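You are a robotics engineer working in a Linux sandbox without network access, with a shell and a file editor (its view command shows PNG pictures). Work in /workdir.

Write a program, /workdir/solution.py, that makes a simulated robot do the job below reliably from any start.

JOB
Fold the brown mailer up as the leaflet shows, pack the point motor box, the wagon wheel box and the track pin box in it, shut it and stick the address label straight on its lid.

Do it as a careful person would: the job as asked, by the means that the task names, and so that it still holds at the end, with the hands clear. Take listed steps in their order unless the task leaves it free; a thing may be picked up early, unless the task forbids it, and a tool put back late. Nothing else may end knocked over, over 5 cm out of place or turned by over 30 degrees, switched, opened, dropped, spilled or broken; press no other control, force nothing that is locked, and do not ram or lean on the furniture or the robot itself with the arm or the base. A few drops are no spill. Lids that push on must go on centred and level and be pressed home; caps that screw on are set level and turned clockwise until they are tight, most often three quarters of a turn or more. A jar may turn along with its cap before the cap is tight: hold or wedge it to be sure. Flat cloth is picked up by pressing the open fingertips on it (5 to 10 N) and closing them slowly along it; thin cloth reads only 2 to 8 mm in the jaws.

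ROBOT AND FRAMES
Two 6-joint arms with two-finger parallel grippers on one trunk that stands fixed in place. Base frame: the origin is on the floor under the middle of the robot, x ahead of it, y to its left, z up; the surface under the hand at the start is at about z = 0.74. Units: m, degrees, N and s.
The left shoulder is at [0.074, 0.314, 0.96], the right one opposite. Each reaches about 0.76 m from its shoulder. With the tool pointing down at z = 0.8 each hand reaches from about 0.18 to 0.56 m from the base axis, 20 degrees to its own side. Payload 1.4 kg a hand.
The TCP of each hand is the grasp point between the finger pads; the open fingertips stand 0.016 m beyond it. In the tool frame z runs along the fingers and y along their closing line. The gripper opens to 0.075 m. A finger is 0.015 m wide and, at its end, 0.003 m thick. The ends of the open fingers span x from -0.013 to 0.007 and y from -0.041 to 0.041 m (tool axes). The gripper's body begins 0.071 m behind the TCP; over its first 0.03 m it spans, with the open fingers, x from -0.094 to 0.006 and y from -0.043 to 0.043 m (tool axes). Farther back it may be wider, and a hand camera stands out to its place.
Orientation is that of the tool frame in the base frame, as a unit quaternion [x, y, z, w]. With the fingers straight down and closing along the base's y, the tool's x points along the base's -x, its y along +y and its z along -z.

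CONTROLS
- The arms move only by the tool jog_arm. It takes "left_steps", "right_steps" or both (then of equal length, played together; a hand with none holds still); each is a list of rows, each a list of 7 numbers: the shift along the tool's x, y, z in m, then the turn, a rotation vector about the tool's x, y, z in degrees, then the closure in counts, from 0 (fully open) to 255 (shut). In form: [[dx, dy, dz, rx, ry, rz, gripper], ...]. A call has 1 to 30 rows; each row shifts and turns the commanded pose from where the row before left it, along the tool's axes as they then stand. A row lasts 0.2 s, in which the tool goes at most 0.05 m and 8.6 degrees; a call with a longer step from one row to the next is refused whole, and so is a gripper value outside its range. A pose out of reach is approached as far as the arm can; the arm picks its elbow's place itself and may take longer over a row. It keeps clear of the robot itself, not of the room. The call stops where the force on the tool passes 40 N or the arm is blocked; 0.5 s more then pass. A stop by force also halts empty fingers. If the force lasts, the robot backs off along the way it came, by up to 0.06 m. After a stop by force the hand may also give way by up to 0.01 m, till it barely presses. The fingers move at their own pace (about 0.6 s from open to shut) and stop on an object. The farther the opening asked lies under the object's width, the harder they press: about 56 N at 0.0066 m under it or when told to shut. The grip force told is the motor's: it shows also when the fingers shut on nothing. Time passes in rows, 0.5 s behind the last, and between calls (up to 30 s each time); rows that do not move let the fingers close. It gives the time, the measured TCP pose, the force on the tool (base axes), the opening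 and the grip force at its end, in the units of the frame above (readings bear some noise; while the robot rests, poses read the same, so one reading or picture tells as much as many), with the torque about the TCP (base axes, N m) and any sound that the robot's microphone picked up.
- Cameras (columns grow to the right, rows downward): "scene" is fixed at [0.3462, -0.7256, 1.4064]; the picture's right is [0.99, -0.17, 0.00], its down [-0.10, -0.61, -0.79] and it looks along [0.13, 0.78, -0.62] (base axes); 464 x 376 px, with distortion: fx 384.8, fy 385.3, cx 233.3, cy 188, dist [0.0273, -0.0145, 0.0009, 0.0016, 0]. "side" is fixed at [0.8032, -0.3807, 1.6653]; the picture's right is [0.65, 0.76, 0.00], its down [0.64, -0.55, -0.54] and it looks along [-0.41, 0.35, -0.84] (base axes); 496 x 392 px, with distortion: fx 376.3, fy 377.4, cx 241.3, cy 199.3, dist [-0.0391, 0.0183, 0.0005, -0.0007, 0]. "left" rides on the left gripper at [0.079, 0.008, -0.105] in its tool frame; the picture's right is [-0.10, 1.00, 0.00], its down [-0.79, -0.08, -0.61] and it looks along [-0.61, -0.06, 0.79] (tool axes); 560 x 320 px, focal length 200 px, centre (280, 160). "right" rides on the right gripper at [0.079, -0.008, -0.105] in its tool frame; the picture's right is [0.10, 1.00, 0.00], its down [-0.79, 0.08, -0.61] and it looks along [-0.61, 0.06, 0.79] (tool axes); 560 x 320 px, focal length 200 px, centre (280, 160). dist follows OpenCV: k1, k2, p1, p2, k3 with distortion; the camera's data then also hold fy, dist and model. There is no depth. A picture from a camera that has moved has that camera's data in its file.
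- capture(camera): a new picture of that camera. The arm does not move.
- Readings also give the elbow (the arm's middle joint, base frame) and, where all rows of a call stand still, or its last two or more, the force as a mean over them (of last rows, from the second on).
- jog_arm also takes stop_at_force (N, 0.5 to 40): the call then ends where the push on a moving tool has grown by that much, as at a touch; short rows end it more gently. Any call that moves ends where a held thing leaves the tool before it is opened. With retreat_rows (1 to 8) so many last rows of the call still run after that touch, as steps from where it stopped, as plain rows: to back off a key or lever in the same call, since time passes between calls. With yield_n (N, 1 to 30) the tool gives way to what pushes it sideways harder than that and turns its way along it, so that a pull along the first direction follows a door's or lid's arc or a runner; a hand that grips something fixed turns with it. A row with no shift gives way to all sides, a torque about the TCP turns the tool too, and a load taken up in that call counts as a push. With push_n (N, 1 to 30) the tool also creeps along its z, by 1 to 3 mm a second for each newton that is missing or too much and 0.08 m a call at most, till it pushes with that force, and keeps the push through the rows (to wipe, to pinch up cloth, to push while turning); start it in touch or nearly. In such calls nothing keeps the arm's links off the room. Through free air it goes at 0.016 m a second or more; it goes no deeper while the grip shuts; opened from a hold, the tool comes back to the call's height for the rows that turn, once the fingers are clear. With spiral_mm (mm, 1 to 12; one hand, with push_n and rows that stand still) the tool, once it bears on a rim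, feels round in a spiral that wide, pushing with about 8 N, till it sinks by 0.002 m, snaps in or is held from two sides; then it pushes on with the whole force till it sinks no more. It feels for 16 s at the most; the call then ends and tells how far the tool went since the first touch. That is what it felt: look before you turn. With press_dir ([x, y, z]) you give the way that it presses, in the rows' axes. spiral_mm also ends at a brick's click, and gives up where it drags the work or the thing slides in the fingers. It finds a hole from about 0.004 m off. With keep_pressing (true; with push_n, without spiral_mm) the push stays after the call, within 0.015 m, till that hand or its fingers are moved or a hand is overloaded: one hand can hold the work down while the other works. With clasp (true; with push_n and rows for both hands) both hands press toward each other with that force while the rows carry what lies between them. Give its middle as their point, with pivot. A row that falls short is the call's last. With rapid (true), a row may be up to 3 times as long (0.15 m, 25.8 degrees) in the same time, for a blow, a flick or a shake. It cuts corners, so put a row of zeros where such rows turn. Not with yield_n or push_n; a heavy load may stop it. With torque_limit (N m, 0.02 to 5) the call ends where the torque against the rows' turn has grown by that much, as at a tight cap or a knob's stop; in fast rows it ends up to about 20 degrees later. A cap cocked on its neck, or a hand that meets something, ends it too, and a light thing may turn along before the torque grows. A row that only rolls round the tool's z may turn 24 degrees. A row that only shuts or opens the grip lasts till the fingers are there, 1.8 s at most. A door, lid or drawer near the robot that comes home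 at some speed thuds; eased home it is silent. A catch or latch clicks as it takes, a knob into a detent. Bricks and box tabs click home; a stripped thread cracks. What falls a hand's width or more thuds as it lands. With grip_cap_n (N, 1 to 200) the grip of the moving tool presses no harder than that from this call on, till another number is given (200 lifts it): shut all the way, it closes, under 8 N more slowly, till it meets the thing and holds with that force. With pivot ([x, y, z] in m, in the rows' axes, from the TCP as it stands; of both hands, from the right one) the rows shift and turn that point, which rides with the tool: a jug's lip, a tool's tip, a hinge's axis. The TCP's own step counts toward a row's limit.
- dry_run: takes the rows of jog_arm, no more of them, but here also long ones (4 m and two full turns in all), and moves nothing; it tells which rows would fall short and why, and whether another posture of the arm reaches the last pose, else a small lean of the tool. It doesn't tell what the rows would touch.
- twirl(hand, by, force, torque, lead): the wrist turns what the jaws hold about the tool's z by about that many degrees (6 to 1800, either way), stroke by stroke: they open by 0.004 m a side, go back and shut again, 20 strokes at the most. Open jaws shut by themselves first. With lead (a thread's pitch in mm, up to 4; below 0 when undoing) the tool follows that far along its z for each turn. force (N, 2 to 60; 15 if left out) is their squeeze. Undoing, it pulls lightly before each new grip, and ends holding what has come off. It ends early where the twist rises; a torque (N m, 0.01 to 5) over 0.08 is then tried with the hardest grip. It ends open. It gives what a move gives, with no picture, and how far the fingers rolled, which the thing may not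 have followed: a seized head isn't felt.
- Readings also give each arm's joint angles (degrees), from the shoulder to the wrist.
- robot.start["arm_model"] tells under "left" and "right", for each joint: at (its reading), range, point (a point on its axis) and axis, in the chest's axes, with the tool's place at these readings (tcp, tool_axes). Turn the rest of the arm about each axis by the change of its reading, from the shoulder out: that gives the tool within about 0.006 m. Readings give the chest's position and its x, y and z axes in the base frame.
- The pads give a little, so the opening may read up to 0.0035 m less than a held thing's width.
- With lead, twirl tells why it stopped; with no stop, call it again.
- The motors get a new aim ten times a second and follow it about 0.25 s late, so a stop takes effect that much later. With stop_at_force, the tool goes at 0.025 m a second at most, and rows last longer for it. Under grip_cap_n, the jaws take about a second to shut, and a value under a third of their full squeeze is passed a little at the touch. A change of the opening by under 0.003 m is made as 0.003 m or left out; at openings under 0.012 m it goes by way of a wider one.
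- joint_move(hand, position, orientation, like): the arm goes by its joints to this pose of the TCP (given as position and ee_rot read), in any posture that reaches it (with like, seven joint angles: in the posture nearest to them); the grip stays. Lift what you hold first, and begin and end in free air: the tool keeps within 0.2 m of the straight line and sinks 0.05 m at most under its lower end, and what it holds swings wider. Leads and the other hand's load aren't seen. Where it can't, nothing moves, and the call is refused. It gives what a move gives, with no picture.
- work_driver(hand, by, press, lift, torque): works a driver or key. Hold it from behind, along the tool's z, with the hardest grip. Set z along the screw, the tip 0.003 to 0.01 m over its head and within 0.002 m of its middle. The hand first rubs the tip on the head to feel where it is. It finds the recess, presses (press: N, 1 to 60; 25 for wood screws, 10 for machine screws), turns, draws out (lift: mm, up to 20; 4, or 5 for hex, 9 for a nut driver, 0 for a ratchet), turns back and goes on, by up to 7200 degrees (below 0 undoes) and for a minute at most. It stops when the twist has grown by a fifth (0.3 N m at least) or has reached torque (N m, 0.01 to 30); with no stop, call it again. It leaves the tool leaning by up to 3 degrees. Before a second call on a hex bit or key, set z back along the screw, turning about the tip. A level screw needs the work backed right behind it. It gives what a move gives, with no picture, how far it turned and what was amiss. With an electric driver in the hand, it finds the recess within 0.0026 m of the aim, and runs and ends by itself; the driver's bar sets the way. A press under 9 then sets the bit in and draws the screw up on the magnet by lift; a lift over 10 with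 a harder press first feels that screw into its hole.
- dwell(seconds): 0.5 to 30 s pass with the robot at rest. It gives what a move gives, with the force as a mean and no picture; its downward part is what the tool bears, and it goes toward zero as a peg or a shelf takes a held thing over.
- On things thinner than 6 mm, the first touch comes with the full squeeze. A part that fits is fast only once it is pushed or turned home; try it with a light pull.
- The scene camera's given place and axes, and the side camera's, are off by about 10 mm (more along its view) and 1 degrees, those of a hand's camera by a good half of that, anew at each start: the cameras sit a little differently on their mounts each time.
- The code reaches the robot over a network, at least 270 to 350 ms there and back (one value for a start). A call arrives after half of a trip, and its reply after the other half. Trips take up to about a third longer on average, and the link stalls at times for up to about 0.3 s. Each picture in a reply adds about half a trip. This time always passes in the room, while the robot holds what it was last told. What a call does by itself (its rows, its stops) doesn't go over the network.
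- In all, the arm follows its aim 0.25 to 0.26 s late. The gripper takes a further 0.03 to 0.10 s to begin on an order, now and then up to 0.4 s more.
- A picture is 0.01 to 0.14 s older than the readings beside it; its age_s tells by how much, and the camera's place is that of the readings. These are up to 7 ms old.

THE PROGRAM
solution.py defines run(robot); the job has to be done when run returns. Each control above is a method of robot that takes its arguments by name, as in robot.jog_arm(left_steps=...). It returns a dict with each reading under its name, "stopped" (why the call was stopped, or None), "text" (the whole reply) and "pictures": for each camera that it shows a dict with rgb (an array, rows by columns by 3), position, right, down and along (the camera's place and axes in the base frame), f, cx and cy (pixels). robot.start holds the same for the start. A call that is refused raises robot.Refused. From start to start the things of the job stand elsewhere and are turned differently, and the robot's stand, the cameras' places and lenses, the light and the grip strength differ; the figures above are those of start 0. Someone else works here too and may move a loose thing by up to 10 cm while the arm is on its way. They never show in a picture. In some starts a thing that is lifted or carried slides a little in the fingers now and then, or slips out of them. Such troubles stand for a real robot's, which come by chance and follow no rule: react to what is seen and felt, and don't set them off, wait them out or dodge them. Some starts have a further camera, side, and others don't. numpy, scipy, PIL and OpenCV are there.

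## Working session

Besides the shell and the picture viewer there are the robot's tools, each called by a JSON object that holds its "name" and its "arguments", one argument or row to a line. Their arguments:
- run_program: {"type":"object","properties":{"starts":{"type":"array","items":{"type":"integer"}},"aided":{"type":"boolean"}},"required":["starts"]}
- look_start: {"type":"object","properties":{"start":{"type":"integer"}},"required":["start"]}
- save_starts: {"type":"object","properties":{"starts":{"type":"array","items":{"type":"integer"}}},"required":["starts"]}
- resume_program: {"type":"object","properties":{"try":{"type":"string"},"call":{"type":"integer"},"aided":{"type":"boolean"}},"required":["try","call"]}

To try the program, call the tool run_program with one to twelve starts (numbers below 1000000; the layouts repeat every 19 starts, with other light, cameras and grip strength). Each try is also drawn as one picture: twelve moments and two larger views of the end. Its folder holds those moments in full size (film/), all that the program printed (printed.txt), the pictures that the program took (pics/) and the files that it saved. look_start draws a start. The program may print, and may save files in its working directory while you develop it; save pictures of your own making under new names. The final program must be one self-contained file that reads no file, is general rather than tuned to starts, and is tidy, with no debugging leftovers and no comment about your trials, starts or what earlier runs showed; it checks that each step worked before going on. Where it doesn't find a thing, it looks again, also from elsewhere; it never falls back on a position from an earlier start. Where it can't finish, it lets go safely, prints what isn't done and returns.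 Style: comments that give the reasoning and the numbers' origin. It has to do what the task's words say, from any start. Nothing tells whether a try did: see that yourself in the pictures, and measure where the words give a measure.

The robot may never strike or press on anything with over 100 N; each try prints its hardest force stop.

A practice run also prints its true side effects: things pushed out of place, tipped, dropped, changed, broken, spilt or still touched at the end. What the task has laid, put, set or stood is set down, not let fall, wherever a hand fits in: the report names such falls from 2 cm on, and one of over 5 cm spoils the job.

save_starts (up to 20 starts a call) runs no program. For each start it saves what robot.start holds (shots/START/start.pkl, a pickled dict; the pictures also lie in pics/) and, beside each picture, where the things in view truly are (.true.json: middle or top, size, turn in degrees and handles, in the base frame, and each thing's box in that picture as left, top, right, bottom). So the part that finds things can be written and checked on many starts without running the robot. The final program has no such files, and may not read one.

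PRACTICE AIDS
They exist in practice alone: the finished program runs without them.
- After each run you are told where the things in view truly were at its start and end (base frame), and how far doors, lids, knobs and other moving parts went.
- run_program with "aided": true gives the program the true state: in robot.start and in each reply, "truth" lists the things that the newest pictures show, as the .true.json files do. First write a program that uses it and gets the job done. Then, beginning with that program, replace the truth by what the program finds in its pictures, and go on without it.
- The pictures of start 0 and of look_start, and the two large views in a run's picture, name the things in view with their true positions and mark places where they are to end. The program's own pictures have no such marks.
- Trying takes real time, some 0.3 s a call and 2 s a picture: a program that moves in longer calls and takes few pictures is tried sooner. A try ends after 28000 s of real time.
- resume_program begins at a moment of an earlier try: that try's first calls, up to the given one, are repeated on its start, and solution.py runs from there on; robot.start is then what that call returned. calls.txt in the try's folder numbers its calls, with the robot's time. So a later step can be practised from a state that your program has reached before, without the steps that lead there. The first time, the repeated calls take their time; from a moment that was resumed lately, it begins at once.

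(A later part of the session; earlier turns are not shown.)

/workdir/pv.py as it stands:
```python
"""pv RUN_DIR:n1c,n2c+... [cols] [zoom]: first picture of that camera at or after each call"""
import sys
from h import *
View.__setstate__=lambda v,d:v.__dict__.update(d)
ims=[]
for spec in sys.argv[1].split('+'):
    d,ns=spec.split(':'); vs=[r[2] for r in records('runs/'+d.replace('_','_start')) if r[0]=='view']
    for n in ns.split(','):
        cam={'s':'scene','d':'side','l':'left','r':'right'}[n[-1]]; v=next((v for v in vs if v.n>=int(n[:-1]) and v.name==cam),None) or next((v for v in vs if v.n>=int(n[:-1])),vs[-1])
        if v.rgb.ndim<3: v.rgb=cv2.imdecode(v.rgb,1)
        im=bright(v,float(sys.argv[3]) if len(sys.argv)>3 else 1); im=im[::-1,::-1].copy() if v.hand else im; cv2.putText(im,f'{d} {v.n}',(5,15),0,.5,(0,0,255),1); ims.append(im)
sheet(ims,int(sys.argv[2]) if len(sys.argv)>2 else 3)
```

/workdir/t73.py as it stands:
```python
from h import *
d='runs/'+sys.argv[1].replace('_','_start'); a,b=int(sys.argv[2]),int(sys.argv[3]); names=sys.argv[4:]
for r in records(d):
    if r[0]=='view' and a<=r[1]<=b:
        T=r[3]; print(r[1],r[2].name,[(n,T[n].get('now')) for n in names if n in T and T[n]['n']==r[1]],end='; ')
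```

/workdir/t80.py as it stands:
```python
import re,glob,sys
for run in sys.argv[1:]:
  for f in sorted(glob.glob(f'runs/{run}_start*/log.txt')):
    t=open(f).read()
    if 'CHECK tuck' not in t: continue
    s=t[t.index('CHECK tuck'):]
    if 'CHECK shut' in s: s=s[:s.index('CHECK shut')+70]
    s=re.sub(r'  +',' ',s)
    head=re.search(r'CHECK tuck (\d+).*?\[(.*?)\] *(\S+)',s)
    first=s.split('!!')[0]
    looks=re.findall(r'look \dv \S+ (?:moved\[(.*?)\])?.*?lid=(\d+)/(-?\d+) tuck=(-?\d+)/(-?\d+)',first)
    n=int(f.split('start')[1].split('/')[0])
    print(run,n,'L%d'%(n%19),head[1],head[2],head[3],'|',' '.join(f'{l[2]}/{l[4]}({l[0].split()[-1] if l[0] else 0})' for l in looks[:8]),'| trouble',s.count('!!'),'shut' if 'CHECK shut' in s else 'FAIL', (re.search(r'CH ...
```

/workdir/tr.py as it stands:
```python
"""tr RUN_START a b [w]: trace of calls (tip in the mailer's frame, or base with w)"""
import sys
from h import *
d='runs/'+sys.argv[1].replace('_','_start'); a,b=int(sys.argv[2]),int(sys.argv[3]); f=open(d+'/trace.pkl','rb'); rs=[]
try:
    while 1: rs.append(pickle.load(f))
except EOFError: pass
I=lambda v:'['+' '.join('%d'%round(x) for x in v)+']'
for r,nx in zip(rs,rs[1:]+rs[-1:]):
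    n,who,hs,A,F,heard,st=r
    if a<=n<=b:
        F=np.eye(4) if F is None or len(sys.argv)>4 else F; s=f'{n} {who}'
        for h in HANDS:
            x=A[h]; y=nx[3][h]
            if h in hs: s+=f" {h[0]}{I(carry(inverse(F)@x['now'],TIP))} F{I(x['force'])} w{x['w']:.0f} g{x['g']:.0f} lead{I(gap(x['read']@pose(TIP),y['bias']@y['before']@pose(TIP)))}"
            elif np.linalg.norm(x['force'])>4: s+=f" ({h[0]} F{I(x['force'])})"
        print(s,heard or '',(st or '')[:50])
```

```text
truly, at the start (base frame, m): brown mailer middle [0.261, -0.016, 0.741], turned -83.0 degrees; point motor box middle [0.244, 0.361, 0.754], turned 97.0 degrees; brown mailer inside top [0.265, -0.015, 0.743], turned -83.0 degrees; wagon wheel box middle [0.325, 0.37, 0.754], turned 97.0 degrees; track pin box middle [0.407, 0.38, 0.754], turned 97.0 degrees; address label middle [0.364, -0.367, 0.815], turned -69.0 degrees; brown mailer left inner wall middle [0.235, 0.192, 0.741], turned to 0.0 degrees (shut 90.0, open 0.0); brown mailer left wall top middle [0.24, 0.153, 0.741], turned to 0.0 degrees (shut 90.0, open 0.0); order board middle [0.323, 0.37, 0.743], turned 97.0 degrees; brown mailer back wall middle [0.353, -0.004, 0.741], turned to -0.0 degrees (shut 90.0, open 0.0); brown mailer right outer wall middle [0.277, -0.145, 0.741], turned to -0.0 degrees (shut 90.0, open 0.0); brown mailer left back ear middle [0.337, 0.11, 0.741], turned to 0.0 degrees (shut 90.0, open 0.0); brown mailer front wall middle [0.169, -0.027, 0.741], turned to 0.0 degrees (shut 90.0, open 0.0); brown mailer left outer wall middle [0.245, 0.113, 0.741], turned to -0.0 degrees (shut 90.0, open 0.0); brown mailer right back ear middle [0.366, -0.119, 0.741], turned to 0.0 degrees (shut 90.0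, open 0.0); brown mailer right front ear middle [0.184, -0.141, 0.741], turned to -0.0 degrees (shut 90.0, open 0.0)
truly, at the end (base frame, m): address label middle [0.441, -0.03, 0.814], turned -94.0 degrees; order board middle [0.323, 0.37, 0.743], turned 97.0 degrees; label feeder middle [0.404, -0.351, 0.777], turned -69.0 degrees; brown mailer left wall top middle [0.452, 0.077, 0.814], turned to 92.5 degrees (shut 90.0, open 0.0); brown mailer left outer wall middle [0.452, 0.08, 0.778], turned to 89.6 degrees (shut 90.0, open 0.0); brown mailer left inner wall middle [0.451, 0.073, 0.778], turned to 86.9 degrees (shut 90.0, open 0.0); brown mailer left lid wing middle [0.453, 0.069, 0.785], turned to 89.1 degrees (shut 90.0, open 0.0); brown mailer front wall middle [0.391, -0.011, 0.778], turned to 89.3 degrees (shut 90.0, open 0.0); brown mailer tuck flap middle [0.394, -0.011, 0.777], turned to 88.2 degrees (shut 90.0, open 0.0); brown mailer lid middle [0.448, -0.013, 0.812], turned to 91.4 degrees (shut 90.0, open 0.0)
truly, parts that move: brown mailer left inner wall turns from 90 (shut) to 0 (open) degrees: 0 at the start, -0.3 to 108.8 on the way, 86.9 at the end; brown mailer left wall top turns from 90 (shut) to 0 (open) degrees: 0 at the start, -0.2 to 98.9 on the way, 92.5 at the end; brown mailer back wall turns from 90 (shut) to 0 (open) degrees: -0 at the start, -0 to 92.4 on the way, 91 at the end; brown mailer right outer wall turns from 90 (shut) to 0 (open) degrees: -0 at the start, -0.4 to 90.3 on the way, 89.6 at the end; brown mailer left back ear turns from 90 (shut) to 0 (open) degrees: 0 at the start, 0 to 164.9 on the way, 89.5 at the end; brown mailer front wall turns from 90 (shut) to 0 (open) degrees: 0 at the start, 0 to 156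 on the way, 89.3 at the end; brown mailer left outer wall turns from 90 (shut) to 0 (open) degrees: -0 at the start, -0.1 to 90.3 on the way, 89.6 at the end; brown mailer right back ear turns from 90 (shut) to 0 (open) degrees: 0 at the start, 0 to 165.2 on the way, 89.5 at the end

start 111: the program ran to its end; ended at 1185 s after 798 calls; force stops 0; side effects: none; picture: runs/109_start111/film.png
truly, at the start (base frame, m): brown mailer middle [0.25, 0.027, 0.741], turned -73.0 degrees; point motor box middle [0.386, 0.494, 0.754], turned -22.0 degrees; brown mailer inside top [0.254, 0.028, 0.743], turned -73.0 degrees; wagon wheel box middle [0.355, 0.418, 0.754], turned -22.0 degrees; track pin box middle [0.324, 0.343, 0.754], turned -22.0 degrees; address label middle [0.4, -0.355, 0.815], turned -96.0 degrees; brown mailer back wall middle [0.34, 0.054, 0.741], turned to -0.0 degrees (shut 90.0, open 0.0); order board middle [0.356, 0.42, 0.743], turned -22.0 degrees; brown mailer front wall middle [0.162, 0.0, 0.741], turned to 0.0 degrees (shut 90.0, open 0.0); brown mailer right outer wall middle [0.288, -0.097, 0.741], turned to -0.0 degrees (shut 90.0, open 0.0); brown mailer right back ear middle [0.371, -0.057, 0.741], turned to 0.0 degrees (shut 90.0, open 0.0); brown mailer left outer wall middle [0.213, 0.152, 0.741], turned to -0.0 degrees (shut 90.0, open 0.0); brown mailer left back ear middle [0.305, 0.164, 0.741], turned to 0.0 degrees (shut 90.0, open 0.0); brown mailer left inner wall middle [0.19, 0.227, 0.741], turned to 0.0 degrees (shut 90.0, open 0.0); brown mailer right front ear middle [0.196, -0.11, 0.741], turned to -0.0 degrees (shut 90.0, open 0.0); brown mailer right wall top middle [0.299, -0.136,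 0.741], turned to 0.0 degrees (shut 90.0, open 0.0)
truly, at the end (base frame, m): brown mailer middle [0.497, -0.028, 0.741], turned -87.0 degrees; point motor box middle [0.501, -0.025, 0.751], turned 0.0 degrees; brown mailer inside top [0.501, -0.028, 0.743], turned -87.0 degrees; wagon wheel box middle [0.511, -0.026, 0.768], turned -1.0 degrees; track pin box middle [0.518, -0.038, 0.784], turned -91.0 degrees; address label middle [0.4, -0.355, 0.815], turned -96.0 degrees; label feeder middle [0.442, -0.36, 0.777], turned -96.0 degrees; order board middle [0.357, 0.421, 0.743], turned -22.0 degrees; brown mailer right lid wing middle [0.501, -0.111, 0.836], turned to 88.3 degrees (shut 90.0, open 0.0); brown mailer right wall top middle [0.503, -0.118, 0.814], turned to 93.6 degrees (shut 90.0, open 0.0); brown mailer right outer wall middle [0.503, -0.121, 0.778], turned to 89.6 degrees (shut 90.0, open 0.0); brown mailer right inner wall middle [0.503, -0.114, 0.778], turned to 85.9 degrees (shut 90.0, open 0.0); brown mailer tuck flap middle [0.446, -0.031, 0.902], turned to 36.2 degrees (shut 90.0, open 0.0); brown mailer left lid wing middle [0.491, 0.055, 0.836], turned to 88.3 degrees (shut 90.0, open 0.0); brown mailer left wall top middle [0.492, 0.062, 0.814], turned to 93.4 degrees (shut 90.0, open 0.0); brown mailer left outer wall middle [0.492, 0.065, 0.778], turned to 89.6 degrees (shut 90.0, open 0.0)
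truly, parts that move: brown mailer back wall turns from 90 (shut) to 0 (open) degrees: -0 at the start, -0 to 92.4 on the way, 90.9 at the end; brown mailer front wall turns from 90 (shut) to 0 (open) degrees: 0 at the start, 0 to 152.3 on the way, 89.8 at the end; brown mailer right outer wall turns from 90 (shut) to 0 (open) degrees: -0 at the start, -0.1 to 90.3 on the way, 89.6 at the end; brown mailer right back ear turns from 90 (shut) to 0 (open) degrees: 0 at the start, 0 to 163 on the way, 89.5 at the end; brown mailer left outer wall turns from 90 (shut) to 0 (open) degrees: -0 at the start, -2.2 to 90.3 on the way, 89.6 at the end; brown mailer left back ear turns from 90 (shut) to 0 (open) degrees: 0 at the start, 0 to 162.6 on the way, 89.6 at the end; brown mailer left inner wall turns from 90 (shut) to 0 (open) degrees: 0 at the start, -0.7 to 110.9 on the way, 85.5 at the end; brown mailer right front ear turns from 90 (shut) to 0 (open) degrees: -0 at the start, -38.8 to 160.8 on the way, 89.5 at the end

start 114: the program ran to its end; ended at 1316 s after 905 calls; force stops 0; side effects: none; picture: runs/109_start114/film.png
truly, at the start (base frame, m): brown mailer middle [0.381, -0.015, 0.741], turned -89.0 degrees; point motor box middle [0.573, 0.393, 0.754], turned -5.0 degrees; brown mailer inside top [0.385, -0.015, 0.743], turned -89.0 degrees; wagon wheel box middle [0.565, 0.311, 0.754], turned -5.0 degrees; track pin box middle [0.557, 0.229, 0.754], turned -5.0 degrees; address label middle [0.507, -0.368, 0.815], turned -97.0 degrees; brown mailer left inner wall middle [0.379, 0.194, 0.741], turned to 0.0 degrees (shut 90.0, open 0.0); brown mailer left wall top middle [0.38, 0.155, 0.741], turned to 0.0 degrees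 (shut 90.0, open 0.0); brown mailer left outer wall middle [0.38, 0.115, 0.741], turned to -0.0 degrees (shut 90.0, open 0.0); brown mailer left front ear middle [0.288, 0.099, 0.741], turned to -0.0 degrees (shut 90.0, open 0.0); brown mailer right inner wall middle [0.383, -0.224, 0.741], turned to 0.0 degrees (shut 90.0, open 0.0); brown mailer left back ear middle [0.472, 0.101, 0.741], turned to 0.0 degrees (shut 90.0, open 0.0); label feeder middle [0.55, -0.373, 0.777], turned -97.0 degrees; brown mailer right wall top middle [0.383, -0.185, 0.741], turned to 0.0 degrees (shut 90.0, open 0.0); brown mailer front wall middle [0.288, -0.016, 0.741], turned to 0.0 degrees (shut 90.0, open 0.0); brown mailer right front ear middle [0.291, -0.131, 0.741], turned to -0.0 degrees (shut 90.0, open 0.0)
truly, at the end (base frame, m): address label middle [0.469, -0.041, 0.814], turned -93.0 degrees; order board middle [0.568, 0.312, 0.743], turned -4.0 degrees; label feeder middle [0.551, -0.373, 0.777], turned -97.0 degrees; brown mailer left wall top middle [0.473, 0.071, 0.814], turned to 93.0 degrees (shut 90.0, open 0.0); brown mailer left outer wall middle [0.473, 0.075, 0.778], turned to 89.6 degrees (shut 90.0, open 0.0); brown mailer left inner wall middle [0.473, 0.068, 0.778], turned to 86.8 degrees (shut 90.0, open 0.0); brown mailer right wall top middle [0.46, -0.108, 0.814], turned to 94.7 degrees (shut 90.0, open 0.0); brown mailer front wall middle [0.41, -0.014, 0.778], turned to 89.4 degrees (shut 90.0, open 0.0); brown mailer lid middle [0.467, -0.019, 0.812], turned to 91.4 degrees (shut 90.0, open 0.0); brown mailer right outer wall middle [0.46, -0.112, 0.778], turned to 89.7 degrees (shut 90.0, open 0.0)
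truly, parts that move: brown mailer left inner wall turns from 90 (shut) to 0 (open) degrees: 0 at the start, -0.1 to 110.4 on the way, 86.8 at the end; brown mailer left wall top turns from 90 (shut) to 0 (open) degrees: 0 at the start, 0 to 98 on the way, 93 at the end; brown mailer left outer wall turns from 90 (shut) to 0 (open) degrees: -0 at the start, -0.1 to 90.3 on the way, 89.6 at the end; brown mailer left front ear turns from 90 (shut) to 0 (open) degrees: -0 at the start, -71 to 160.1 on the way, 89.5 at the end; brown mailer right inner wall turns from 90 (shut) to 0 (open) degrees: 0 at the start, -0.6 to 102.2 on the way, 84.7 at the end; brown mailer left back ear turns from 90 (shut) to 0 (open) degrees: 0 at the start, 0 to 164.2 on the way, 89.5 at the end; brown mailer right wall top turns from 90 (shut) to 0 (open) degrees: 0 at the start, -0.5 to 99.1 on the way, 94.7 at the end; brown mailer front wall turns from 90 (shut) to 0 (open) degrees: 0 at the start, 0 to 161.4 on the way, 89.4 at the end
```

```bash
cd /workdir; ./ov 109 | cut -c1-190; grep -H MODE runs/109_*/log.txt | tr '\n' ' ' | sed 's/runs.109_start//g; s/.log.txt:MODE//g'; python3 t80.py 109
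```

```text
== 109_start102: cal:35 ears:191 back:286 front:384 twisted:441 left:507 tray:565 motor:619 wheel:653 pin:689 wings:712 tuck:737  1465s
 !! shutting the lid: it does not stay where it was seen
 !! shutting the lid: the right hand cannot reach [586 -83 829.], by 15 mm
 !! shutting the lid: the right hand cannot reach [575 -59 808.], by 8 mm
 !! shutting the lid: the right hand cannot reach [586 -83 829.], by 16 mm
lib.Defeat: shutting the lid
== 109_start103: cal:43 ears:209 back:302 front:407 twisted:468 left:519 tray:576 motor:625  1378s
 NOTE 638 heard thud
 !! packing the wagon wheel box: the left arm was stopped on its way: stopped in row 14 (left hand): the held thing left the tool;
 !! packing the wagon wheel box: it does not stay where it was seen
lib.Defeat: packing the wagon wheel box
== 109_start106: cal:35 ears:172 back:267 front:377 twisted:444 left:495 tray:561 motor:615 wheel:653 pin:727 wings:752 tuck:774  1618s
 NOTE 670 heard thud
 !! packing the track pin box: the left arm was stopped on its way: stopped in row 15 (left hand): the held thing left the tool; t
 LAG 754 right [ 7 -9 6 -1 -1 -1.] [1 1 1.] [ 20 49 63 50 50 -66.]
 !! shutting the lid: forced
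 !! shutting the lid: the right hand cannot reach [583 -79 841.]
 !! shutting the lid: the right hand cannot reach [587 -81 841.]
 !! shutting the lid: the right hand cannot reach [588 -82 841.]
lib.Defeat: shutting the lid
== 109_start107: cal:39 ears:167 back:264 front:361 twisted:420 left:467 tray:534 motor:583 wheel:678 pin:712 wings:737 tuck:759 shut:820 stuck:890  1819s
 !! packing the wagon wheel box: it does not stay where it was seen
 !! packing the wagon wheel box: the left arm was stopped on its way: stopped in row 5 (left hand): the held thing left the tool; 
 label 0 [ 0.6 -0.9 0 0 -0 -0.2]
== 109_start108: cal:43 ears:211 back:289 front:399 twisted:464 left:711  1528s
 STOP 546 stopped in row 4 (left hand): the force on the tool passed its limit at 46 N (the readings are from after the 
 !! rolling the left side wall in: the move was stopped: stopped in row 4 (left hand): the force on the tool passed its limit at 4
 STOP 559 stopped in row 4 (left hand): the force on the tool passed its limit at 41 N (the readings are from after the 
 !! rolling the left side wall in: the move was stopped: stopped in row 4 (left hand): the force on the tool passed its limit at 4
 STOP 570 stopped in row 4 (left hand): the force on the tool passed its limit at 44 N (the readings are from after the 
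 !! rolling the left side wall in: the move was stopped: stopped in row 4 (left hand): the force on the tool passed its limit at 4
 !! rolling the right side wall in: the left hand has shut to 2 mm, not on what it should hold
[734] check LOST {'front': 84, 'Louter': 14, 'Ltop': 2, 'Linner': 58}
 !! rolling the right side wall in: the mailer is not to be seen in the shape expected
== 109_start109: cal:35 ears:163 back:279 front:377  707s
[399] approach LOST {'back': 32, 'front': 102, 'Linner': 8, 'Louter': 22, 'Ltop': 9}
 !! moving the mailer: the mailer is not to be seen in the shape expected
[406] check LOST {'Louter': 6}
 !! moving the mailer: the mailer is not to be seen in the shape expected
[410] check LOST {'Louter': 6}
 !! moving the mailer: the mailer is not to be seen in the shape expected
[414] check LOST {'Louter': 6}
 !! moving the mailer: the mailer is not to be seen in the shape expected
lib.Defeat: moving the mailer
== 109_start110: cal:35 ears:189 back:289 front:391 twisted:451 left:517 tray:571 motor:626 wheel:662 pin:697 wings:723 tuck:746 shut:808 stuck:877  1782s
 !! rolling the left side wall in: the move was stopped: stopped in row 1 (left hand): the held thing left the tool; the commanded
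 label 0 [-7.1 3.9 0 0 -0 -1.1]
== 109_start111: cal:35 ears:173 back:308 front:381 twisted:439 left:504 tray:575 motor:626 wheel:663 pin:700 wings:724 tuck:745  1525s
 LAG 592 left [-2 4 11 1 -0 1.] [ 0 2 -0.] [-39 21 116 24 64 -58.]
 !! shutting the lid: forced
 !! shutting the lid: the left hand has shut to 0 mm, not on what it should hold
 !! shutting the lid: the right hand cannot reach [579 -82 841.]
 !! shutting the lid: the right hand cannot reach [579 -83 841.]
lib.Defeat: shutting the lid
== 109_start114: cal:39 ears:159 back:270 front:373 twisted:434 left:500 tray:558 motor:609 wheel:647 pin:684 wings:710 tuck:735 shut:788 stuck:905  1794s
 !! sticking the label on: the right hand has shut to 0 mm, not on what it should hold
 label 0 False
 label 0 [ 1.5 -3 0 0 -0 1.3]
== 109_start123: cal:35 ears:166 back:304 front:434 twisted:491 left:582 tray:635 motor:690 wheel:729 pin:769 wings:813 tuck:837 shut:899 stuck:972  1918s
 STOP 342 stopped in row 2 (right hand): the force on the tool passed its limit at 43 N (the readings are from after the
 !! folding the front panel: the move was stopped: stopped in row 2 (right hand): the force on the tool passed its limit at 43 N (
 label 0 [-0.6 -6.8 0 0 -0 -0.9]
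== 109_start96: cal:35 ears:188 back:295 front:420 twisted:478 left:531 tray:587 motor:646 wheel:681 pin:717 wings:742 tuck:763 shut:815 stuck:890  1800s
 label 0 [-1.1 -3.4 0 0 -0 0.6]
== 109_start97: cal:39 ears:199 back:329 front:403 twisted:462 left:522 tray:586 motor:641 wheel:673 pin:706 wings:732 tuck:754 shut:804 stuck:874  1896s
 label 0 [-4.7 0.6 0 0 -0 0.9]
102 1 103 0 106 1 107 2 108 2 109 0 110 0 111 1 114 0 123 2 96 0 97 2 109 102 L7 737 466. -11. -1 |  | trouble 4 FAIL 
109 106 L11 774 466. -9. -2 |  | trouble 4 FAIL 
109 107 L12 759 468. -16. -3 | 55/84(0) 54/105(-0.9) 45/121(0) 60/124(0) 60/126(0) 63/129(0) | trouble 0 shut -3
109 110 L15 746 458. -8. 0 | 52/84(0) 53/108(-1.5) 45/118(0) 58/126(0) 59/128(0.4) 62/129(0) | trouble 0 shut -1
109 111 L16 745 466. -10. -1 |  | trouble 4 FAIL 
109 114 L0 735 466. -15. -2 | 56/81(0) 54/104(0) 45/121(0) 60/126(0) | trouble 0 shut -4
109 123 L9 837 452. -12. -1 | 53/86(0) 51/116(0) 58/127(0) 59/127(0) 61/129(0) | trouble 0 shut -1
109 96 L1 763 458. -14. -1 | 54/86(0) 54/112(0) 43/119(0) 61/124(0) | trouble 0 shut -3
109 97 L2 754 463. -11. -3 | 56/79(0) 56/92(-2.1) 48/113(-1.2) 67/114(0) | trouble 0 shut -5
```

```bash
cd /workdir; for s in 102 106 111; do echo == $s; ./lg 109_$s tuck last 26 | grep -v "^ felt\|approach 4v" | cut -c1-160; done
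```

```text
== 102
CHECK tuck 737 1465s cpu56 [466 -11] -1
 !! shutting the lid: it does not stay where it was seen
[758] check 2v 0.77/341 moved[3.2 2.6 -1.7] e[1 -1 -1] lid=55/54 tuck=40/40
[760] approach 1v 0.70/203 moved[-2.5 3.3 0.3] e[-1 2 -0] lid=57/54 tuck=39/40
[770] raise_lid 2v 0.72/469 moved[8.1 -5.1 -0.6] e[2 1 -0] lid=43/40 tuck=37/38
 !! shutting the lid: the right hand cannot reach [586 -83 829], by 15 mm
[782] check 2v 0.78/475 e[3 -1 -0] lid=44/40 tuck=33/38
[784] approach 1v 0.85/104 moved[-7.5 -2.4 0.2] e[-5 -3 0] 
 !! shutting the lid: the right hand cannot reach [575 -59 808], by 8 mm
[793] check 2v 0.78/473 moved[6.9 2.4 0.1] e[2 -1 0] lid=44/40 tuck=34/38
[797] approach 3v 0.63/353 e[3 -0 0] 
 !! shutting the lid: the right hand cannot reach [586 -83 829], by 16 mm
[802] check 2v 0.79/478 e[3 -0 0] lid=44/40 tuck=34/38
lib.Defeat: shutting the lid

== 106
CHECK tuck 774 1618s cpu65 [466 -9] -2
 !! shutting the lid: forced
[790] check 2v 0.77/329 moved[18 -5.3 0.7] e[-2 -1 -1] lid=76 tuck=28/31
[793] approach 2v 0.73/445 e[-1 -1 -0] lid=74/73 tuck=29/31
[804] raise_lid 2v 0.77/495 moved[12.4 -4.3 1.5] e[-1 -2 -1] lid=41/40 tuck=40/38
 !! shutting the lid: the right hand cannot reach [583 -79 841]
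[809] check 2v 0.79/481 e[0 -2 -0] lid=43 tuck=32/38
[811] approach 1v 0.86/153 e[-1 -2 0] tuck=32/38
[821] approach 1v 0.87/194 e[-1 -0 -0] lid=44/41 tuck=35/38
[831] check 2v 0.78/307 moved[4.9 -3 -0.9] e[-1 -1 -0] lid=45/43 tuck=42/42
 !! shutting the lid: the right hand cannot reach [587 -81 841]
 bias 9 right [6 -7 4 -1 -1 -1] [-1 -1 -0]
[839] check 2v 0.81/480 e[0 -2 -0] lid=45 tuck=38/42
 !! shutting the lid: the right hand cannot reach [588 -82 841]
[841] check 2v 0.81/481 e[0 -3 -0] lid=45 tuck=38/42
lib.Defeat: shutting the lid

== 111
CHECK tuck 745 1525s cpu64 [466 -10] -1
 !! shutting the lid: forced
[764] check 2v 0.83/305 moved[13.1 -8.8 2 ] e[14 -11 2] lid=76/76 tuck=31/31
[767] approach 2v 0.80/457 e[1 -2 -1] lid=76/76 tuck=31/31
 !! shutting the lid: the left hand has shut to 0 mm, not on what it should hold
[777] check 2v 0.75/289 moved[3.7 -8.6 1.7] e[4 -11 1] lid=67/66 tuck=30/31
[780] approach 2v 0.75/421 e[1 -2 0] lid=67/66 tuck=30/31
[790] raise_lid 2v 0.76/467 moved[7 2.8 0.1] e[2 -2 0] lid=43/42 tuck=35/36
 !! shutting the lid: the right hand cannot reach [579 -82 841]
[796] check 3v 0.78/538 e[2 -2 0] lid=44/42 tuck=32/36
 !! shutting the lid: the right hand cannot reach [579 -83 841]
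[798] check 2v 0.77/440 e[2 -3 0] lid=43 tuck=33/36
lib.Defeat: shutting the lid
```

```bash
cd /workdir; ./lg 109_102 tuck last 8; echo; ./lg 109_109 back last 40; echo; ./lg 109_108 back left 60
```

```text
CHECK tuck 737 1465s cpu56 [466 -11] -1
[743] approach 4v 0.43/434 moved[10.3 -7.8 -1.2] e[3 -1 -1] lid=42/69
[748] approach 4v 0.47/482 moved[10.2 -7.1 1.3] e[3 -1 -0] lid=42/70
[753] approach 4v 0.49/485 moved[16.3 -6.9 0.3] e[-1 -1 -0] lid=42/68
 !! shutting the lid: it does not stay where it was seen
[758] check 2v 0.77/341 moved[3.2 2.6 -1.7] e[1 -1 -1] lid=55/54 tuck=40/40
[760] approach 1v 0.70/203 moved[-2.5 3.3 0.3] e[-1 2 -0] lid=57/54 tuck=39/40
[770] raise_lid 2v 0.72/469 moved[8.1 -5.1 -0.6] e[2 1 -0] lid=43/40 tuck=37/38

CHECK back 279 511s cpu22 [435 -20] 0
[296] nip 2v 0.92/361 moved[2.9 -1.7 0.2] e[-0 0 -0] front=11/11
[319] check 2v 0.86/347 moved[3.6 -2.6 2.3] e[2 1 -0] front=46/47
[338] fold 1v 0.64/75 e[-1 0 -0] front=150/142 LFear=0/-10 RFear=0/-10
[348] check 4v 0.82/824 moved[3.2 0.5 0.2] e[2 2 -0] front=86/87 LFear=-19/-20 RFear=-8/-20
[356] approach 1v 0.85/148 e[2 3 -0] RFear=-8/-20
[367] fold 2v 0.75/298 moved[0.5 -3.1 0 ] e[2 -0 -0] LFear=-19/-32 RFear=-8/-32
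[377] check 4v 0.84/817 e[2 2 -0] front=93/94 LFear=-36/-37 RFear=-38/-37
CHECK front 377 707s cpu35 [446 -23] 4
[378] take_front 1v 0.82/236 e[1 -0 -0] 
[381] approach 1v 0.63/134 moved[2.9 -0 -0.2] e[3 3 0] TILT5 
[393] check 4v 0.81/1025 moved[-29.2 -2.4 -0 ] e[-7 2 -0] TILT33 front=93/85
[394] take_front 1v 0.79/267 e[-9 1 0] TILT33 front=93/85
[399] approach LOST {'back': 32, 'front': 102, 'Linner': 8, 'Louter': 22, 'Ltop': 9}
 !! moving the mailer: the mailer is not to be seen in the shape expected
[406] check LOST {'Louter': 6}
 !! moving the mailer: the mailer is not to be seen in the shape expected
[410] check LOST {'Louter': 6}
 !! moving the mailer: the mailer is not to be seen in the shape expected
[414] check LOST {'Louter': 6}
 !! moving the mailer: the mailer is not to be seen in the shape expected
 last):
lib.Defeat: moving the mailer


CHECK back 289 542s cpu21 [446 1] 0
 bear 0 6.0 [0.3 -0.2 4.9] 759.0
[309] nip 3v 0.88/691 e[-2 -0 -0] front=10/10
[336] check 2v 0.90/362 e[-2 -1 0] front=46/46
 touch right 5.6 [-0 -2 21]
[357] fold 1v 0.80/133 e[-4 1 0] front=150/143 RFear=0/-11
[367] check 4v 0.92/788 e[-2 0 -0] front=86/87 LFear=0/-19 RFear=-17/-19
 touch right 5.8 [2 -1 20]
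[379] approach 1v 0.87/162 e[-1 1 -0] LFear=0/-19
[389] fold 1v 0.79/131 e[-2 1 -0] LFear=0/-28 RFear=-17/-28
[399] check 4v 0.93/811 e[-1 -1 -0] front=92/93 LFear=0/-37 RFear=-36/-37
CHECK front 399 751s cpu35 [451 4] -2
[400] take_front 1v 0.96/219 e[-1 -0 -0] 
[415] check 1v 0.91/286 e[-2 -0 -0] 
[423] approach 1v 0.87/128 e[0 -1 -0] LFear=-38/-37
[438] check 4v 0.81/949 e[-2 -2 0] front=91/92 LFear=88/89
 bear 0 16 [-4.9 5.9 19.3] 757.3
 bear 0 16 [-0.2 0.5 9.5] 757.8
 bear 0 16 [-4.4 4.3 19.4] 757.0
[452] approach 1v 0.94/143 moved[2.7 2.6 -0.2] e[-0 2 0] RFear=-37/-37
[464] check 3v 0.83/808 e[-2 0 0] front=91/92 RFear=89/90
CHECK twisted 464 910s cpu43 [369 -8] -1
[466] approach 1v 0.81/130 e[-3 -0 0] back=34/34
[479] hold_back_up 2v 0.74/452 e[-3 -0 0] back=87/90
[482] hold_back_up 2v 0.69/414 e[-2 -1 -0] back=91/92
[485] hold_back_up 2v 0.71/432 e[-2 -1 0] back=89/92
[504] lift_side 3v 0.72/644 moved[-2.5 -2.5 3.4] e[-3 -1 0] TILT2 Louter=34 Ltop=7/9 RBear=89/94
[506] approach 1v 0.78/155 e[-2 -3 -0] RBear=89/94
 STOP 511 stopped in row 6 (left hand): the held thing left the tool; the commanded pose is now the measured one
 NOTE 534 left hand out of reach, approa row 1 (row 1: the arm would meet the other arm; short by 0.004 m and 0.0 degrees
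[537] check 2v 0.64/323 moved[7.6 5.8 -5.4] e[-3 -1 1] Louter=45/52 Ltop=56/34 Linner=56/70
[540] approach 2v 0.61/376 e[-2 -1 1] Louter=45/51 Ltop=56/34 Linner=56/70
 STOP 546 stopped in row 4 (left hand): the force on the tool passed its limit at 46 N (the readings are from after the 
 !! rolling the left side wall in: the move was stopped: stopped in row 4 (left hand): the force on the tool passed its limit at 46 N (the r
[551] check 2v 0.65/359 moved[-3.2 -6 1.3] e[-2 -1 -0] Louter=49
[553] approach 1v 0.63/152 e[-2 -2 -0] Ltop=56/5 Linner=56/71
 STOP 559 stopped in row 4 (left hand): the force on the tool passed its limit at 41 N (the readings are from after the 
 !! rolling the left side wall in: the move was stopped: stopped in row 4 (left hand): the force on the tool passed its limit at 41 N (the r
 bias 9 left [-2 3 -9 1 1 -0] [1 -2 -2]
[564] check 2v 0.66/349 moved[-0.8 -4.3 0.7] e[-3 -1 1] Louter=52
[566] approach 1v 0.68/167 e[-4 -1 0] Ltop=56/4 Linner=56/72
 STOP 570 stopped in row 4 (left hand): the force on the tool passed its limit at 44 N (the readings are from after the 
 !! rolling the left side wall in: the move was stopped: stopped in row 4 (left hand): the force on the tool passed its limit at 44 N (the r
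 bias 9 right [2 -11 0 -1 -1 -4] [0 1 -0]
[580] check 4v 0.72/1085 moved[-1 -21.3 2.5] e[-15 1 -0] TILT41 back=46 Louter=49/51 Ltop=56/4 Linner=56/72
[581] take_front 1v 0.76/357 e[-16 2 -0] TILT41 Ltop=56/4 Linner=56/72
[583] approach 1v 0.91/194 e[-16 -0 -0] TILT41 back=46/41
 touch right 5.2 [0 -0 9]
[593] approach 2v 0.72/318 e[-2 -1 1] Louter=49/56 Ltop=56/17 Linner=56/98
[605] approach 1v 0.61/111 e[-2 -1 -0] back=42/41 Louter=49/44 Ltop=56/9 Linner=56/73
[616] hold_back_up 2v 0.66/401 e[-2 -0 -0] back=88/90 Louter=49/43 Ltop=56/8 Linner=56/71
[619] hold_back_up 2v 0.69/397 e[-2 0 0] back=90/92 Louter=49/43 Ltop=56/8 Linner=56/71
[624] approach 4v 0.58/560 e[-2 -1 -0] Louter=49/-0 Ltop=56/3 Linner=56/61
[668] check 4v 0.65/485 moved[6.5 0.6 -3.5] e[-3 1 0] Louter=93
[672] approach 3v 0.61/480 e[-2 -0 0] Louter=90/12
[711] check 4v 0.65/467 moved[4.3 2.8 -3.4] e[-3 1 -0] Louter=93 RBear=89/83
CHECK left 711 1528s cpu65 [379 -7] -7
```

```bash
cd /workdir; sed -n 200,365p src/g_tray.py; sed -n 1,114p src/h_sides.py
```

```text
def stroke(job, peak, at=(95, 36), pitches=range(55, 20, -3)):
    """Pinch the ear and pitch the hand with it: the grip is rigid, so the wall turns and the floor stays down.

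    The wall gets as near to `peak` as the hand's pitch allows. Returns the poses by the wall's angle, and that angle.
    """
    rig, start = job.rig, job.angles["back"]

    def pitch(angle, choices):
        options = [(p, [(withdrawn(ear_key(job, angle, p, at), d), job.mailer.folded({"back": angle})) for d in (0, 10)]) for p in choices]
        return job.feasible("right", options, 10, ("fingers right back ear", "fingers back", "fingers right outer"), 5, 0)

    last = pitch(peak, pitches)
    first = pitch(start, np.arange(max(last - peak + start, -24), last + 4, 3))
    peak = min(peak, start + last - first)

    def key(angle):
        return ear_key(job, angle, first + angle - start, at)

    job.approach("right", lambda: withdrawn(key(start), 35), 22, ranges={"back": (start - 6, start + 6)} if start else {})
    start = job.angles["back"]
    rig.go("right", key(start))
    rig.settle("right")
    rig.pinch("right", 0.8, 4.5)
    job.busy.add("right")
    rig.go("right", *(raised(key(a), -1) for a in np.linspace(start, peak, 8)[1:]), speed=50)
    job.expect({"back": peak})
    return key, peak


def raise_back(job):
    """Bend the back wall until it rests at over 33 degrees: less, and the lid's weight would tip the blank."""
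    peaks = [0]

    def act():
        if job.angles["back"] > 20 and job.frame[0, 3] < 325:      # the raised lid now clears the leaflet
            shift_mailer(job, lambda: job.station((345, 0, 0), (10, 50, 7)), slide)
        if job.tipped:
            job.hold("left", [(-30, 125), (-30, 60), (0, 140)], 10, [ear_key(job, a, a - 40) for a in (30, 60, 90)], [{}, {"back": 97}])
        else:
            job.park("left")    # the lid's wing swings up through where that hand has been holding
        key, peak = stroke(job, 97)
        peaks.append(peak)
        rest = 24 + 0.48 * (peak - 59)      # less than card keeps, for the lid hangs on it
        job.rig.go("right", *(raised(key(a), -1) for a in np.linspace(peak, rest, 5)[1:]), speed=50)
        job.expect({"back": rest})
        job.release("right", 16, 35)
        job.lift(*job.busy)

    def check():
        job.see("right", {"back": (0, 48)}, least=2, doubt=1)
        return job.angles["back"] > (33 if peaks[-1] > 94 else 38)

    job.insist("raising the back wall", act, check, 6)


def raise_front(job):
    """First up, with the floor held down close to the crease; then over, with the holding hand out of the wall's way."""
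    hand = "left" if job.frame[1, 3] > -5 else "right"
    k, how, ears = SIDE[hand], {"opening": 30, "force": 4, "pitches": (10, 40)}, [h + " front ear" for h in HANDS]
    stand_up(job, Flap(job, "front", hand, -HALF_X, 35 * k, -90 * k, -k, 72.6), 55, 35,
             spots=[(x, -k * y) for y in (35, 50) for x in (-15, -5, 5)], **how)
    stand_up(job, Flap(job, "front", hand, -HALF_X, -20 * k, -90 * k, -k, 72.6), 88.5, 86.5, ears,
             spots=[(x, -k * y) for y in (110, 130) for x in (25, 10, 40)], **how)
    # Both ears have dragged over the table and lean out alike; one that is badly seen passes for straight.
    job.expect(dict.fromkeys(ears, min(job.angles[name] for name in ears)))


def front_ear_key(job, hand, angle, out=37.0):
    """From above on a front ear, with the camera toward its crease, so that the last joint turns it."""
    k = SIDE[hand]
    ear = job.mailer.folded({hand + " front ear": angle}).panel(hand + " front ear")
    return ear @ astride((-HALF_X - 47, k * (EAR_Y + out), CARD / 2), (1, 0, 0), (0, -k, 0))


def turn_front_ear(job, hand):
    rig, name, k = job.rig, hand + " front ear", SIDE[hand]

    def key(angle):
        return front_ear_key(job, hand, angle)

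    def act():
        # The wrist does not turn as far back as the ear stands, so the closing jaws first gather the ear in.
        options = [(a, [(key(a), job.mailer)]) for a in max(job.angles[name], 0) + np.arange(0, 45, 4)]
        first, top = 4 + job.feasible(hand, options, 12, FINGERS_ON_CARD), 162

        def over():
            return pose(carry(front_ear_key(job, hand, job.angles[name], 34), TIP) - carry(key(first), TIP)) @ key(first)

        if other_hand(hand) not in job.busy:
            job.hold(other_hand(hand), [(0, -k * 130), (-15, -k * 150)], 16, [key(a) for a in (first, 60, 110, 140, top)],
                     [{}, {"back": 90}])
        job.lift(*job.busy & {hand})    # not before, for with an ear in the blank would tip
        span = (-50 if job.angles[name] < 30 else job.angles[name] - 20, job.angles[name] + 20)
        job.approach(hand, lambda: withdrawn(over(), 45), 50, ranges={name: span}, doubt=4)
        rig.go(hand, over(), (key(first), 12), speed=50)
        rig.pinch(hand, 0.8, 4.5)
        rig.go(hand, *map(key, np.linspace(first, top, 13)[1:]))
        rig.wait(1)
        rig.go(hand, *map(key, np.linspace(top, 90, 7)[1:]))
        job.expect({name: 90})
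        job.release(hand)

    def check():
        job.see(hand, {"front": (76, 100), name: (-50, 110)}, least=2)
        return job.angles[name] > 82

    job.insist(f"turning the {name} in", act, check)


def take_front(job, hand, goal, y=24, pitches=(0, 15, 30, -15)):
    """Pinch the upright front wall, in a way that reaches to the goal as well; returns the hand's pose on the mailer."""
    k, ends = SIDE[hand], (job.mailer, Mailer(goal, job.angles))
    keys = [unfold(job.angles)["front"] @ astride((-HALF_X - 48, y * k, CARD / 2), (cosd(p), -k * sind(p), 0), (0, k, 0)) for p in pitches]
    key = job.feasible(hand, [(T, [(withdrawn(m.frame @ T, d), m) for m in ends for d in (0, 45)]) for T in keys], 48, FINGERS_ON_CARD)
    if not job.busy:
        job.see()
    if job.tipped or job.busy == {hand}:
        job.hold(other_hand(hand), [(20, -k * 140)], 10, [job.frame @ key])
    job.lift(*job.busy & {hand})
    job.approach(hand, lambda: withdrawn(job.frame @ key, 45), 48)     # wide, for the wall may lean by 20 degrees
    job.rig.go(hand, job.frame @ key)
    job.rig.pinch(hand, 0.8, 4.5)
    job.lift(*job.busy)
    job.busy.add(hand)
    return key


def drag(job, goal):
    """Move the mailer by its front wall."""
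    hand = HANDS[int(job.frame[1, 3] + goal[1, 3] < -60)]
    key = take_front(job, hand, goal)
    carry_along(job, hand, lambda: job.frame @ key, goal)
    job.release(hand, 36)


def carry_along(job, hand, key, goal):
    """Take the mailer by a wall to the goal, 3 mm off the table: dragged under the arm's weight, the wall would bend."""
    keys, start = [], job.frame
    for t in (0, 0.25, 0.5, 0.75, 1):
        job.mailer = Mailer(between(start, goal, t), job.angles)
        keys.append(raised(key(), 3))
    job.rig.go(hand, *keys, speed=70)
    job.rig.settle(hand, 1.5)
    job.rig.go(hand, key(), speed=25)


def fold_ends(job):
    """Front and back walls up and the four ears in."""
    nips = [(ear_flap(job, hand).key(58, 0, 28, 0, TIP + (0, k * 27, 0)), 55) for hand, k in SIDE.items()]
    nips = [(inverse(job.frame) @ T, w) for T, w in nips]
    shift_mailer(job, lambda: job.station((345, 0, 0), (18, 40, 7), hands=nips), slide)
    for hand, k in SIDE.items():
        stand_up(job, ear_flap(job, hand), 90, 82, spots=[(90, -k * 45), (40, -k * 50), (30, -k * 125)], opening=50, force=2)
    B_MARK(job, "ears")
    raise_back(job)
    shift_mailer(job, lambda: job.station((430, 0, 0), (12, 45, 7), [{"back": 33}], front=138), slide)
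    job.expect({"back": job.angles["back"] - 4})    # the jolts of sliding let the lid sink
    B_MARK(job, "back")
    raise_front(job)
    B_MARK(job, "front")
    shift_mailer(job, lambda: side_station(job, "left", -10), drag)
    for hand in HANDS:
        turn_front_ear(job, hand)
    B_MARK(job, "twisted")


# ---------------------------------------------------------------- the double side walls

def side_angles(hand, outer, roll):
    """A side wall with its outer leaf at `outer`, and its two upper creases bent by `roll` in all."""
    return {hand + " outer": outer, hand + " top": roll / 2, hand + " inner": roll / 2}


def on_leaf(hand, angles, x, r, z=0.0):
    """A point of a side wall's inner leaf, r from its crease and z over its underside, in the mailer's frame."""
    return carry(unfold(angles)[hand + " inner"], (x, SIDE[hand] * (HALF_Y + WALL + STRIP + r), z))


def scoop_key(hand, point, depth=0.0):
    """The hand, 30 mm open and leaning outward, with its outer pad so deep under a point of the mailer's frame."""
    k = SIDE[hand]
    return fork(point, -32 * k, 0, 0, TIP + (0, 15 * k, -depth))


def lift_side(job, hand, x=-15):
    """Scoop the inner leaf up, pinch it and stand the whole wall up once, so that a finger will get behind it.

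    The other hand heels the mailer over meanwhile, which lifts the leaf's edge some 35 mm off the table.
    """
    rig, k, holder = job.rig, SIDE[hand], job.arms[other_hand(hand)]
    edge, upright = on_leaf(hand, job.angles, x, INNER), holder.true(holder.aim_q)
    heel = np.interp(edge[2], (0, 35), (6.5, 0))

    def beside(out, up=0):
        return job.frame @ scoop_key(hand, (x, edge[1] + k * out, max(edge[2] - 10, 8) + up))

    def scooped(outer, roll, depth):
        return job.frame @ scoop_key(hand, on_leaf(hand, side_angles(hand, outer, roll), x, INNER), depth)

    def held(outer, roll, pitch=24):
        point = on_leaf(hand, side_angles(hand, outer, roll), x, INNER - 20, CARD / 2)
        return job.frame @ fork(point, -k * (90 - outer - roll), pitch)

    job.approach(hand, lambda: beside(12, 8), 30)
    rig.go(holder.name, about(carry(job.frame, (0, -k * HALF_Y, 0)), job.frame[:3, 0], k * heel) @ upright, speed=40, slack=15)
    rig.go(hand, beside(6), beside(-7), *([scooped(5, 16, 12)] if edge[2] < 30 else []), speed=50)
    rig.go(holder.name, upright, speed=40, slack=15)
    rig.go(hand, scooped(8, 34, 14), held(10, 48, 0), speed=50)
    rig.pinch(hand, 0.8, 6)
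    rig.go(hand, held(20, 42, 5), held(40, 30, 12), held(60, 24), held(75, 20), held(90, 16), speed=70, slack=30, may_stop=True)
    rig.go(hand, held(75, 18), held(60, 20), held(48, 22), speed=80)
    job.expect(side_angles(hand, 42, 21))
    job.release(hand, 25, 35)
    job.see(hand, {hand + " outer": (0, 60), hand + " top": (0, 30)}, least=2)


# The inner fingertip's way as it rolls a side wall in: the outer leaf's angle, the roll, the hand's
# lean outward, and how far from its crease the inner leaf is pushed.
ROLL = ((27, 14, 48, 30), (45, 20, 50, 26), (65, 22, 50, 26), (85, 25, 50, 30), (90, 30, 50, 45), (90, 35, 48, 58),
        (90, 55, 38, 62), (90, 75, 26, 64), (90, 95, 16, 65), (90, 115, 12, 66), (90, 135, 8, 66), (90, 150, 4, 66),
        (90, 165, 0, 64), (90, 173, 0, 61), (90, 180, 0, 59))


def roll_key(hand, outer, roll, lean, r):
    """Pose and opening; toward the end the outer finger backs the outer leaf, so that the jaws' forces cancel."""
    k = SIDE[hand]
    point = on_leaf(hand, side_angles(hand, outer, roll), -13, r, -1 if roll > 60 else -3)
    opening = min(OPEN, (95.5 - k * point[1]) / cosd(lean)) if roll > 80 else np.interp(outer, (27, 65), (45, OPEN))
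    return fork(point, -k * lean, 25, 0, TIP - (0, k * opening / 2, 0)), opening


def sprung_key(hand, outer):
    """For a wall that has sprung half open: the outer finger lies along the outer leaf, the inner one reaches over the other."""
    k = SIDE[hand]
    point = carry(unfold({hand + " outer": outer})[hand + " outer"], (-13, k * (HALF_Y + 64), -1))
    return fork(point, -k * (90 - outer), 25, 0, TIP + (0, 32 * k, 0)), 64


def roll_side(job, hand):
    rig, outer = job.rig, job.angles[hand + " outer"]

    def key(way, out=0):
        return job.frame @ pose((0, SIDE[hand] * out, 0)) @ way[0], way[1]

    ways = [roll_key(hand, *step) for step in ROLL]
    if job.angles[hand + " top"] > 38:
        ways[:9] = [sprung_key(hand, a) for a in np.linspace(outer - 8, 90, 5)]
        job.approach(hand, lambda: withdrawn(key(ways[0], 6)[0], 25), ways[0][1])
    else:
        job.approach(hand, lambda: key(ways[0], 25)[0], ways[0][1])
    rig.go(hand, *map(key, ways[:-5]), speed=60)
    job.expect(side_angles(hand, 90, 115))
    rig.go(hand, *map(key, ways[-5:-3]), speed=50)
    rig.go(hand, *map(key, ways[-3:]), speed=20)
    rig.grasp(hand, 7, may_stop=True)
    job.expect(side_angles(hand, 90, 180))
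    rig.grasp(hand, 16, may_stop=True)


def wall_key(job, hand, z=40, x=-13, pitch=25, on=TIP):
    """Astride a finished side wall."""
    return job.frame @ fork((x, SIDE[hand] * 89.9, z), 0, pitch, 0, on)


def grip_wall(job, hand):
    job.approach(hand, lambda: wall_key(job, hand, 95), 24)
    job.rig.go(hand, wall_key(job, hand))
    job.rig.settle(hand)
    job.rig.pinch(hand, 5, 13)
    job.busy.add(hand)


def leave_wall(job, hand):
    job.rig.grasp(hand, 20, may_stop=True)
    job.rig.go(hand, wall_key(job, hand, 100), slack=20)
    job.busy.discard(hand)
```

```bash
cd /workdir; python3 tr.py 109_109 376 404 w | cut -c1-190; python3 t73.py 109_109 270 400 'back wall' 2>/dev/null | tail -3 | cut -c1-600; python3 pv.py 109_109:378s,390s,391d,394s,396s,397d,395l,395r 4 1
```

```text
379 travel:133 travel:129 r[200 -541 948] F[0 0 -1] w30 g0 lead[0 1 2 0 0 0]  
380 travel:133 approach:168 l[392 -6 836] F[-3 2 -1] w48 g0 lead[-1 1 -2 0 0 0]  
382 approach:175 take_front:321 l[395 -4 835] F[3 -1 0] w48 g0 lead[-1 0 0 0 0 0]  
383 take_front:322 drag:332 l[394 -5 792] F[1 0 0] w48 g0 lead[-2 0 -2 0 0 0]  
384 grasp:389 pinch:393 l[392 -4 789] F[0 0 0] w2 g53 lead[0 -1 0 0 0 0]  
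385 carry_along:343 drag:333 l[312 -5 792] F[0 0 0] w2 g53 lead[-1 -1 0 0 0 0]  
386 settle:386 carry_along:344 l[310 -5 792] F[0 0 0] w2 g53 lead[-1 -2 1 0 0 0]  
387 carry_along:345 drag:333 l[311 -5 792] F[1 0 0] w2 g53 lead[-2 -2 -2 0 0 0]  
388 grasp:389 release:251 l[310 -6 791] F[0 1 0] w36 g0 lead[-1 -1 -1 0 0 1]  
389 release:252 drag:334 l[311 -6 833] F[-2 1 0] w36 g0 lead[0 -1 1 0 0 0]  
395 travel:133 approach:168 l[360 108 793] F[2 2 4] w2 g53 lead[-6 -2 -2 0 1 1]  
400 let_go:263 insist:284 l[361 109 793] F[-1 0 0] w16 g0 lead[-1 -1 0 0 0 0]  
401 let_go:270 insist:284 l[388 111 831] F[-2 0 -1] w16 g0 lead[-1 -1 -1 0 0 0]  
402 travel:133 park:162 l[321 371 950] F[2 0 -1] w16 g0 lead[63 -255 -118 1 21 60]  
270 scene []; 272 scene []; 274 scene []; 276 scene []; 279 scene []; 282 right [('back wall', 34.2)]; 295 right [('back wall', 34.2)]; 296 scene [('back wall', 34.2)]; 299 left [('back wall', 34.2)]; 304 right [('back wall', 34.2)]; 318 right [('back wall', 34.0)]; 319 scene [('back wall', 34.0)]; 322 left [('back wall', 34.0)]; 329 right [('back wall', 34.0)]; 338 left [('back wall', 34.0)]; 345 right [('back wall', 34.0)]; 346 scene [('back wall', 34.0)]; 347 side [('back wall', 34.0)]; 348 left [('back wall', 34.0)]; 351 left [('back wall', 34.0)]; 356 right [('back wall', 34.0)]; 366 left
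```

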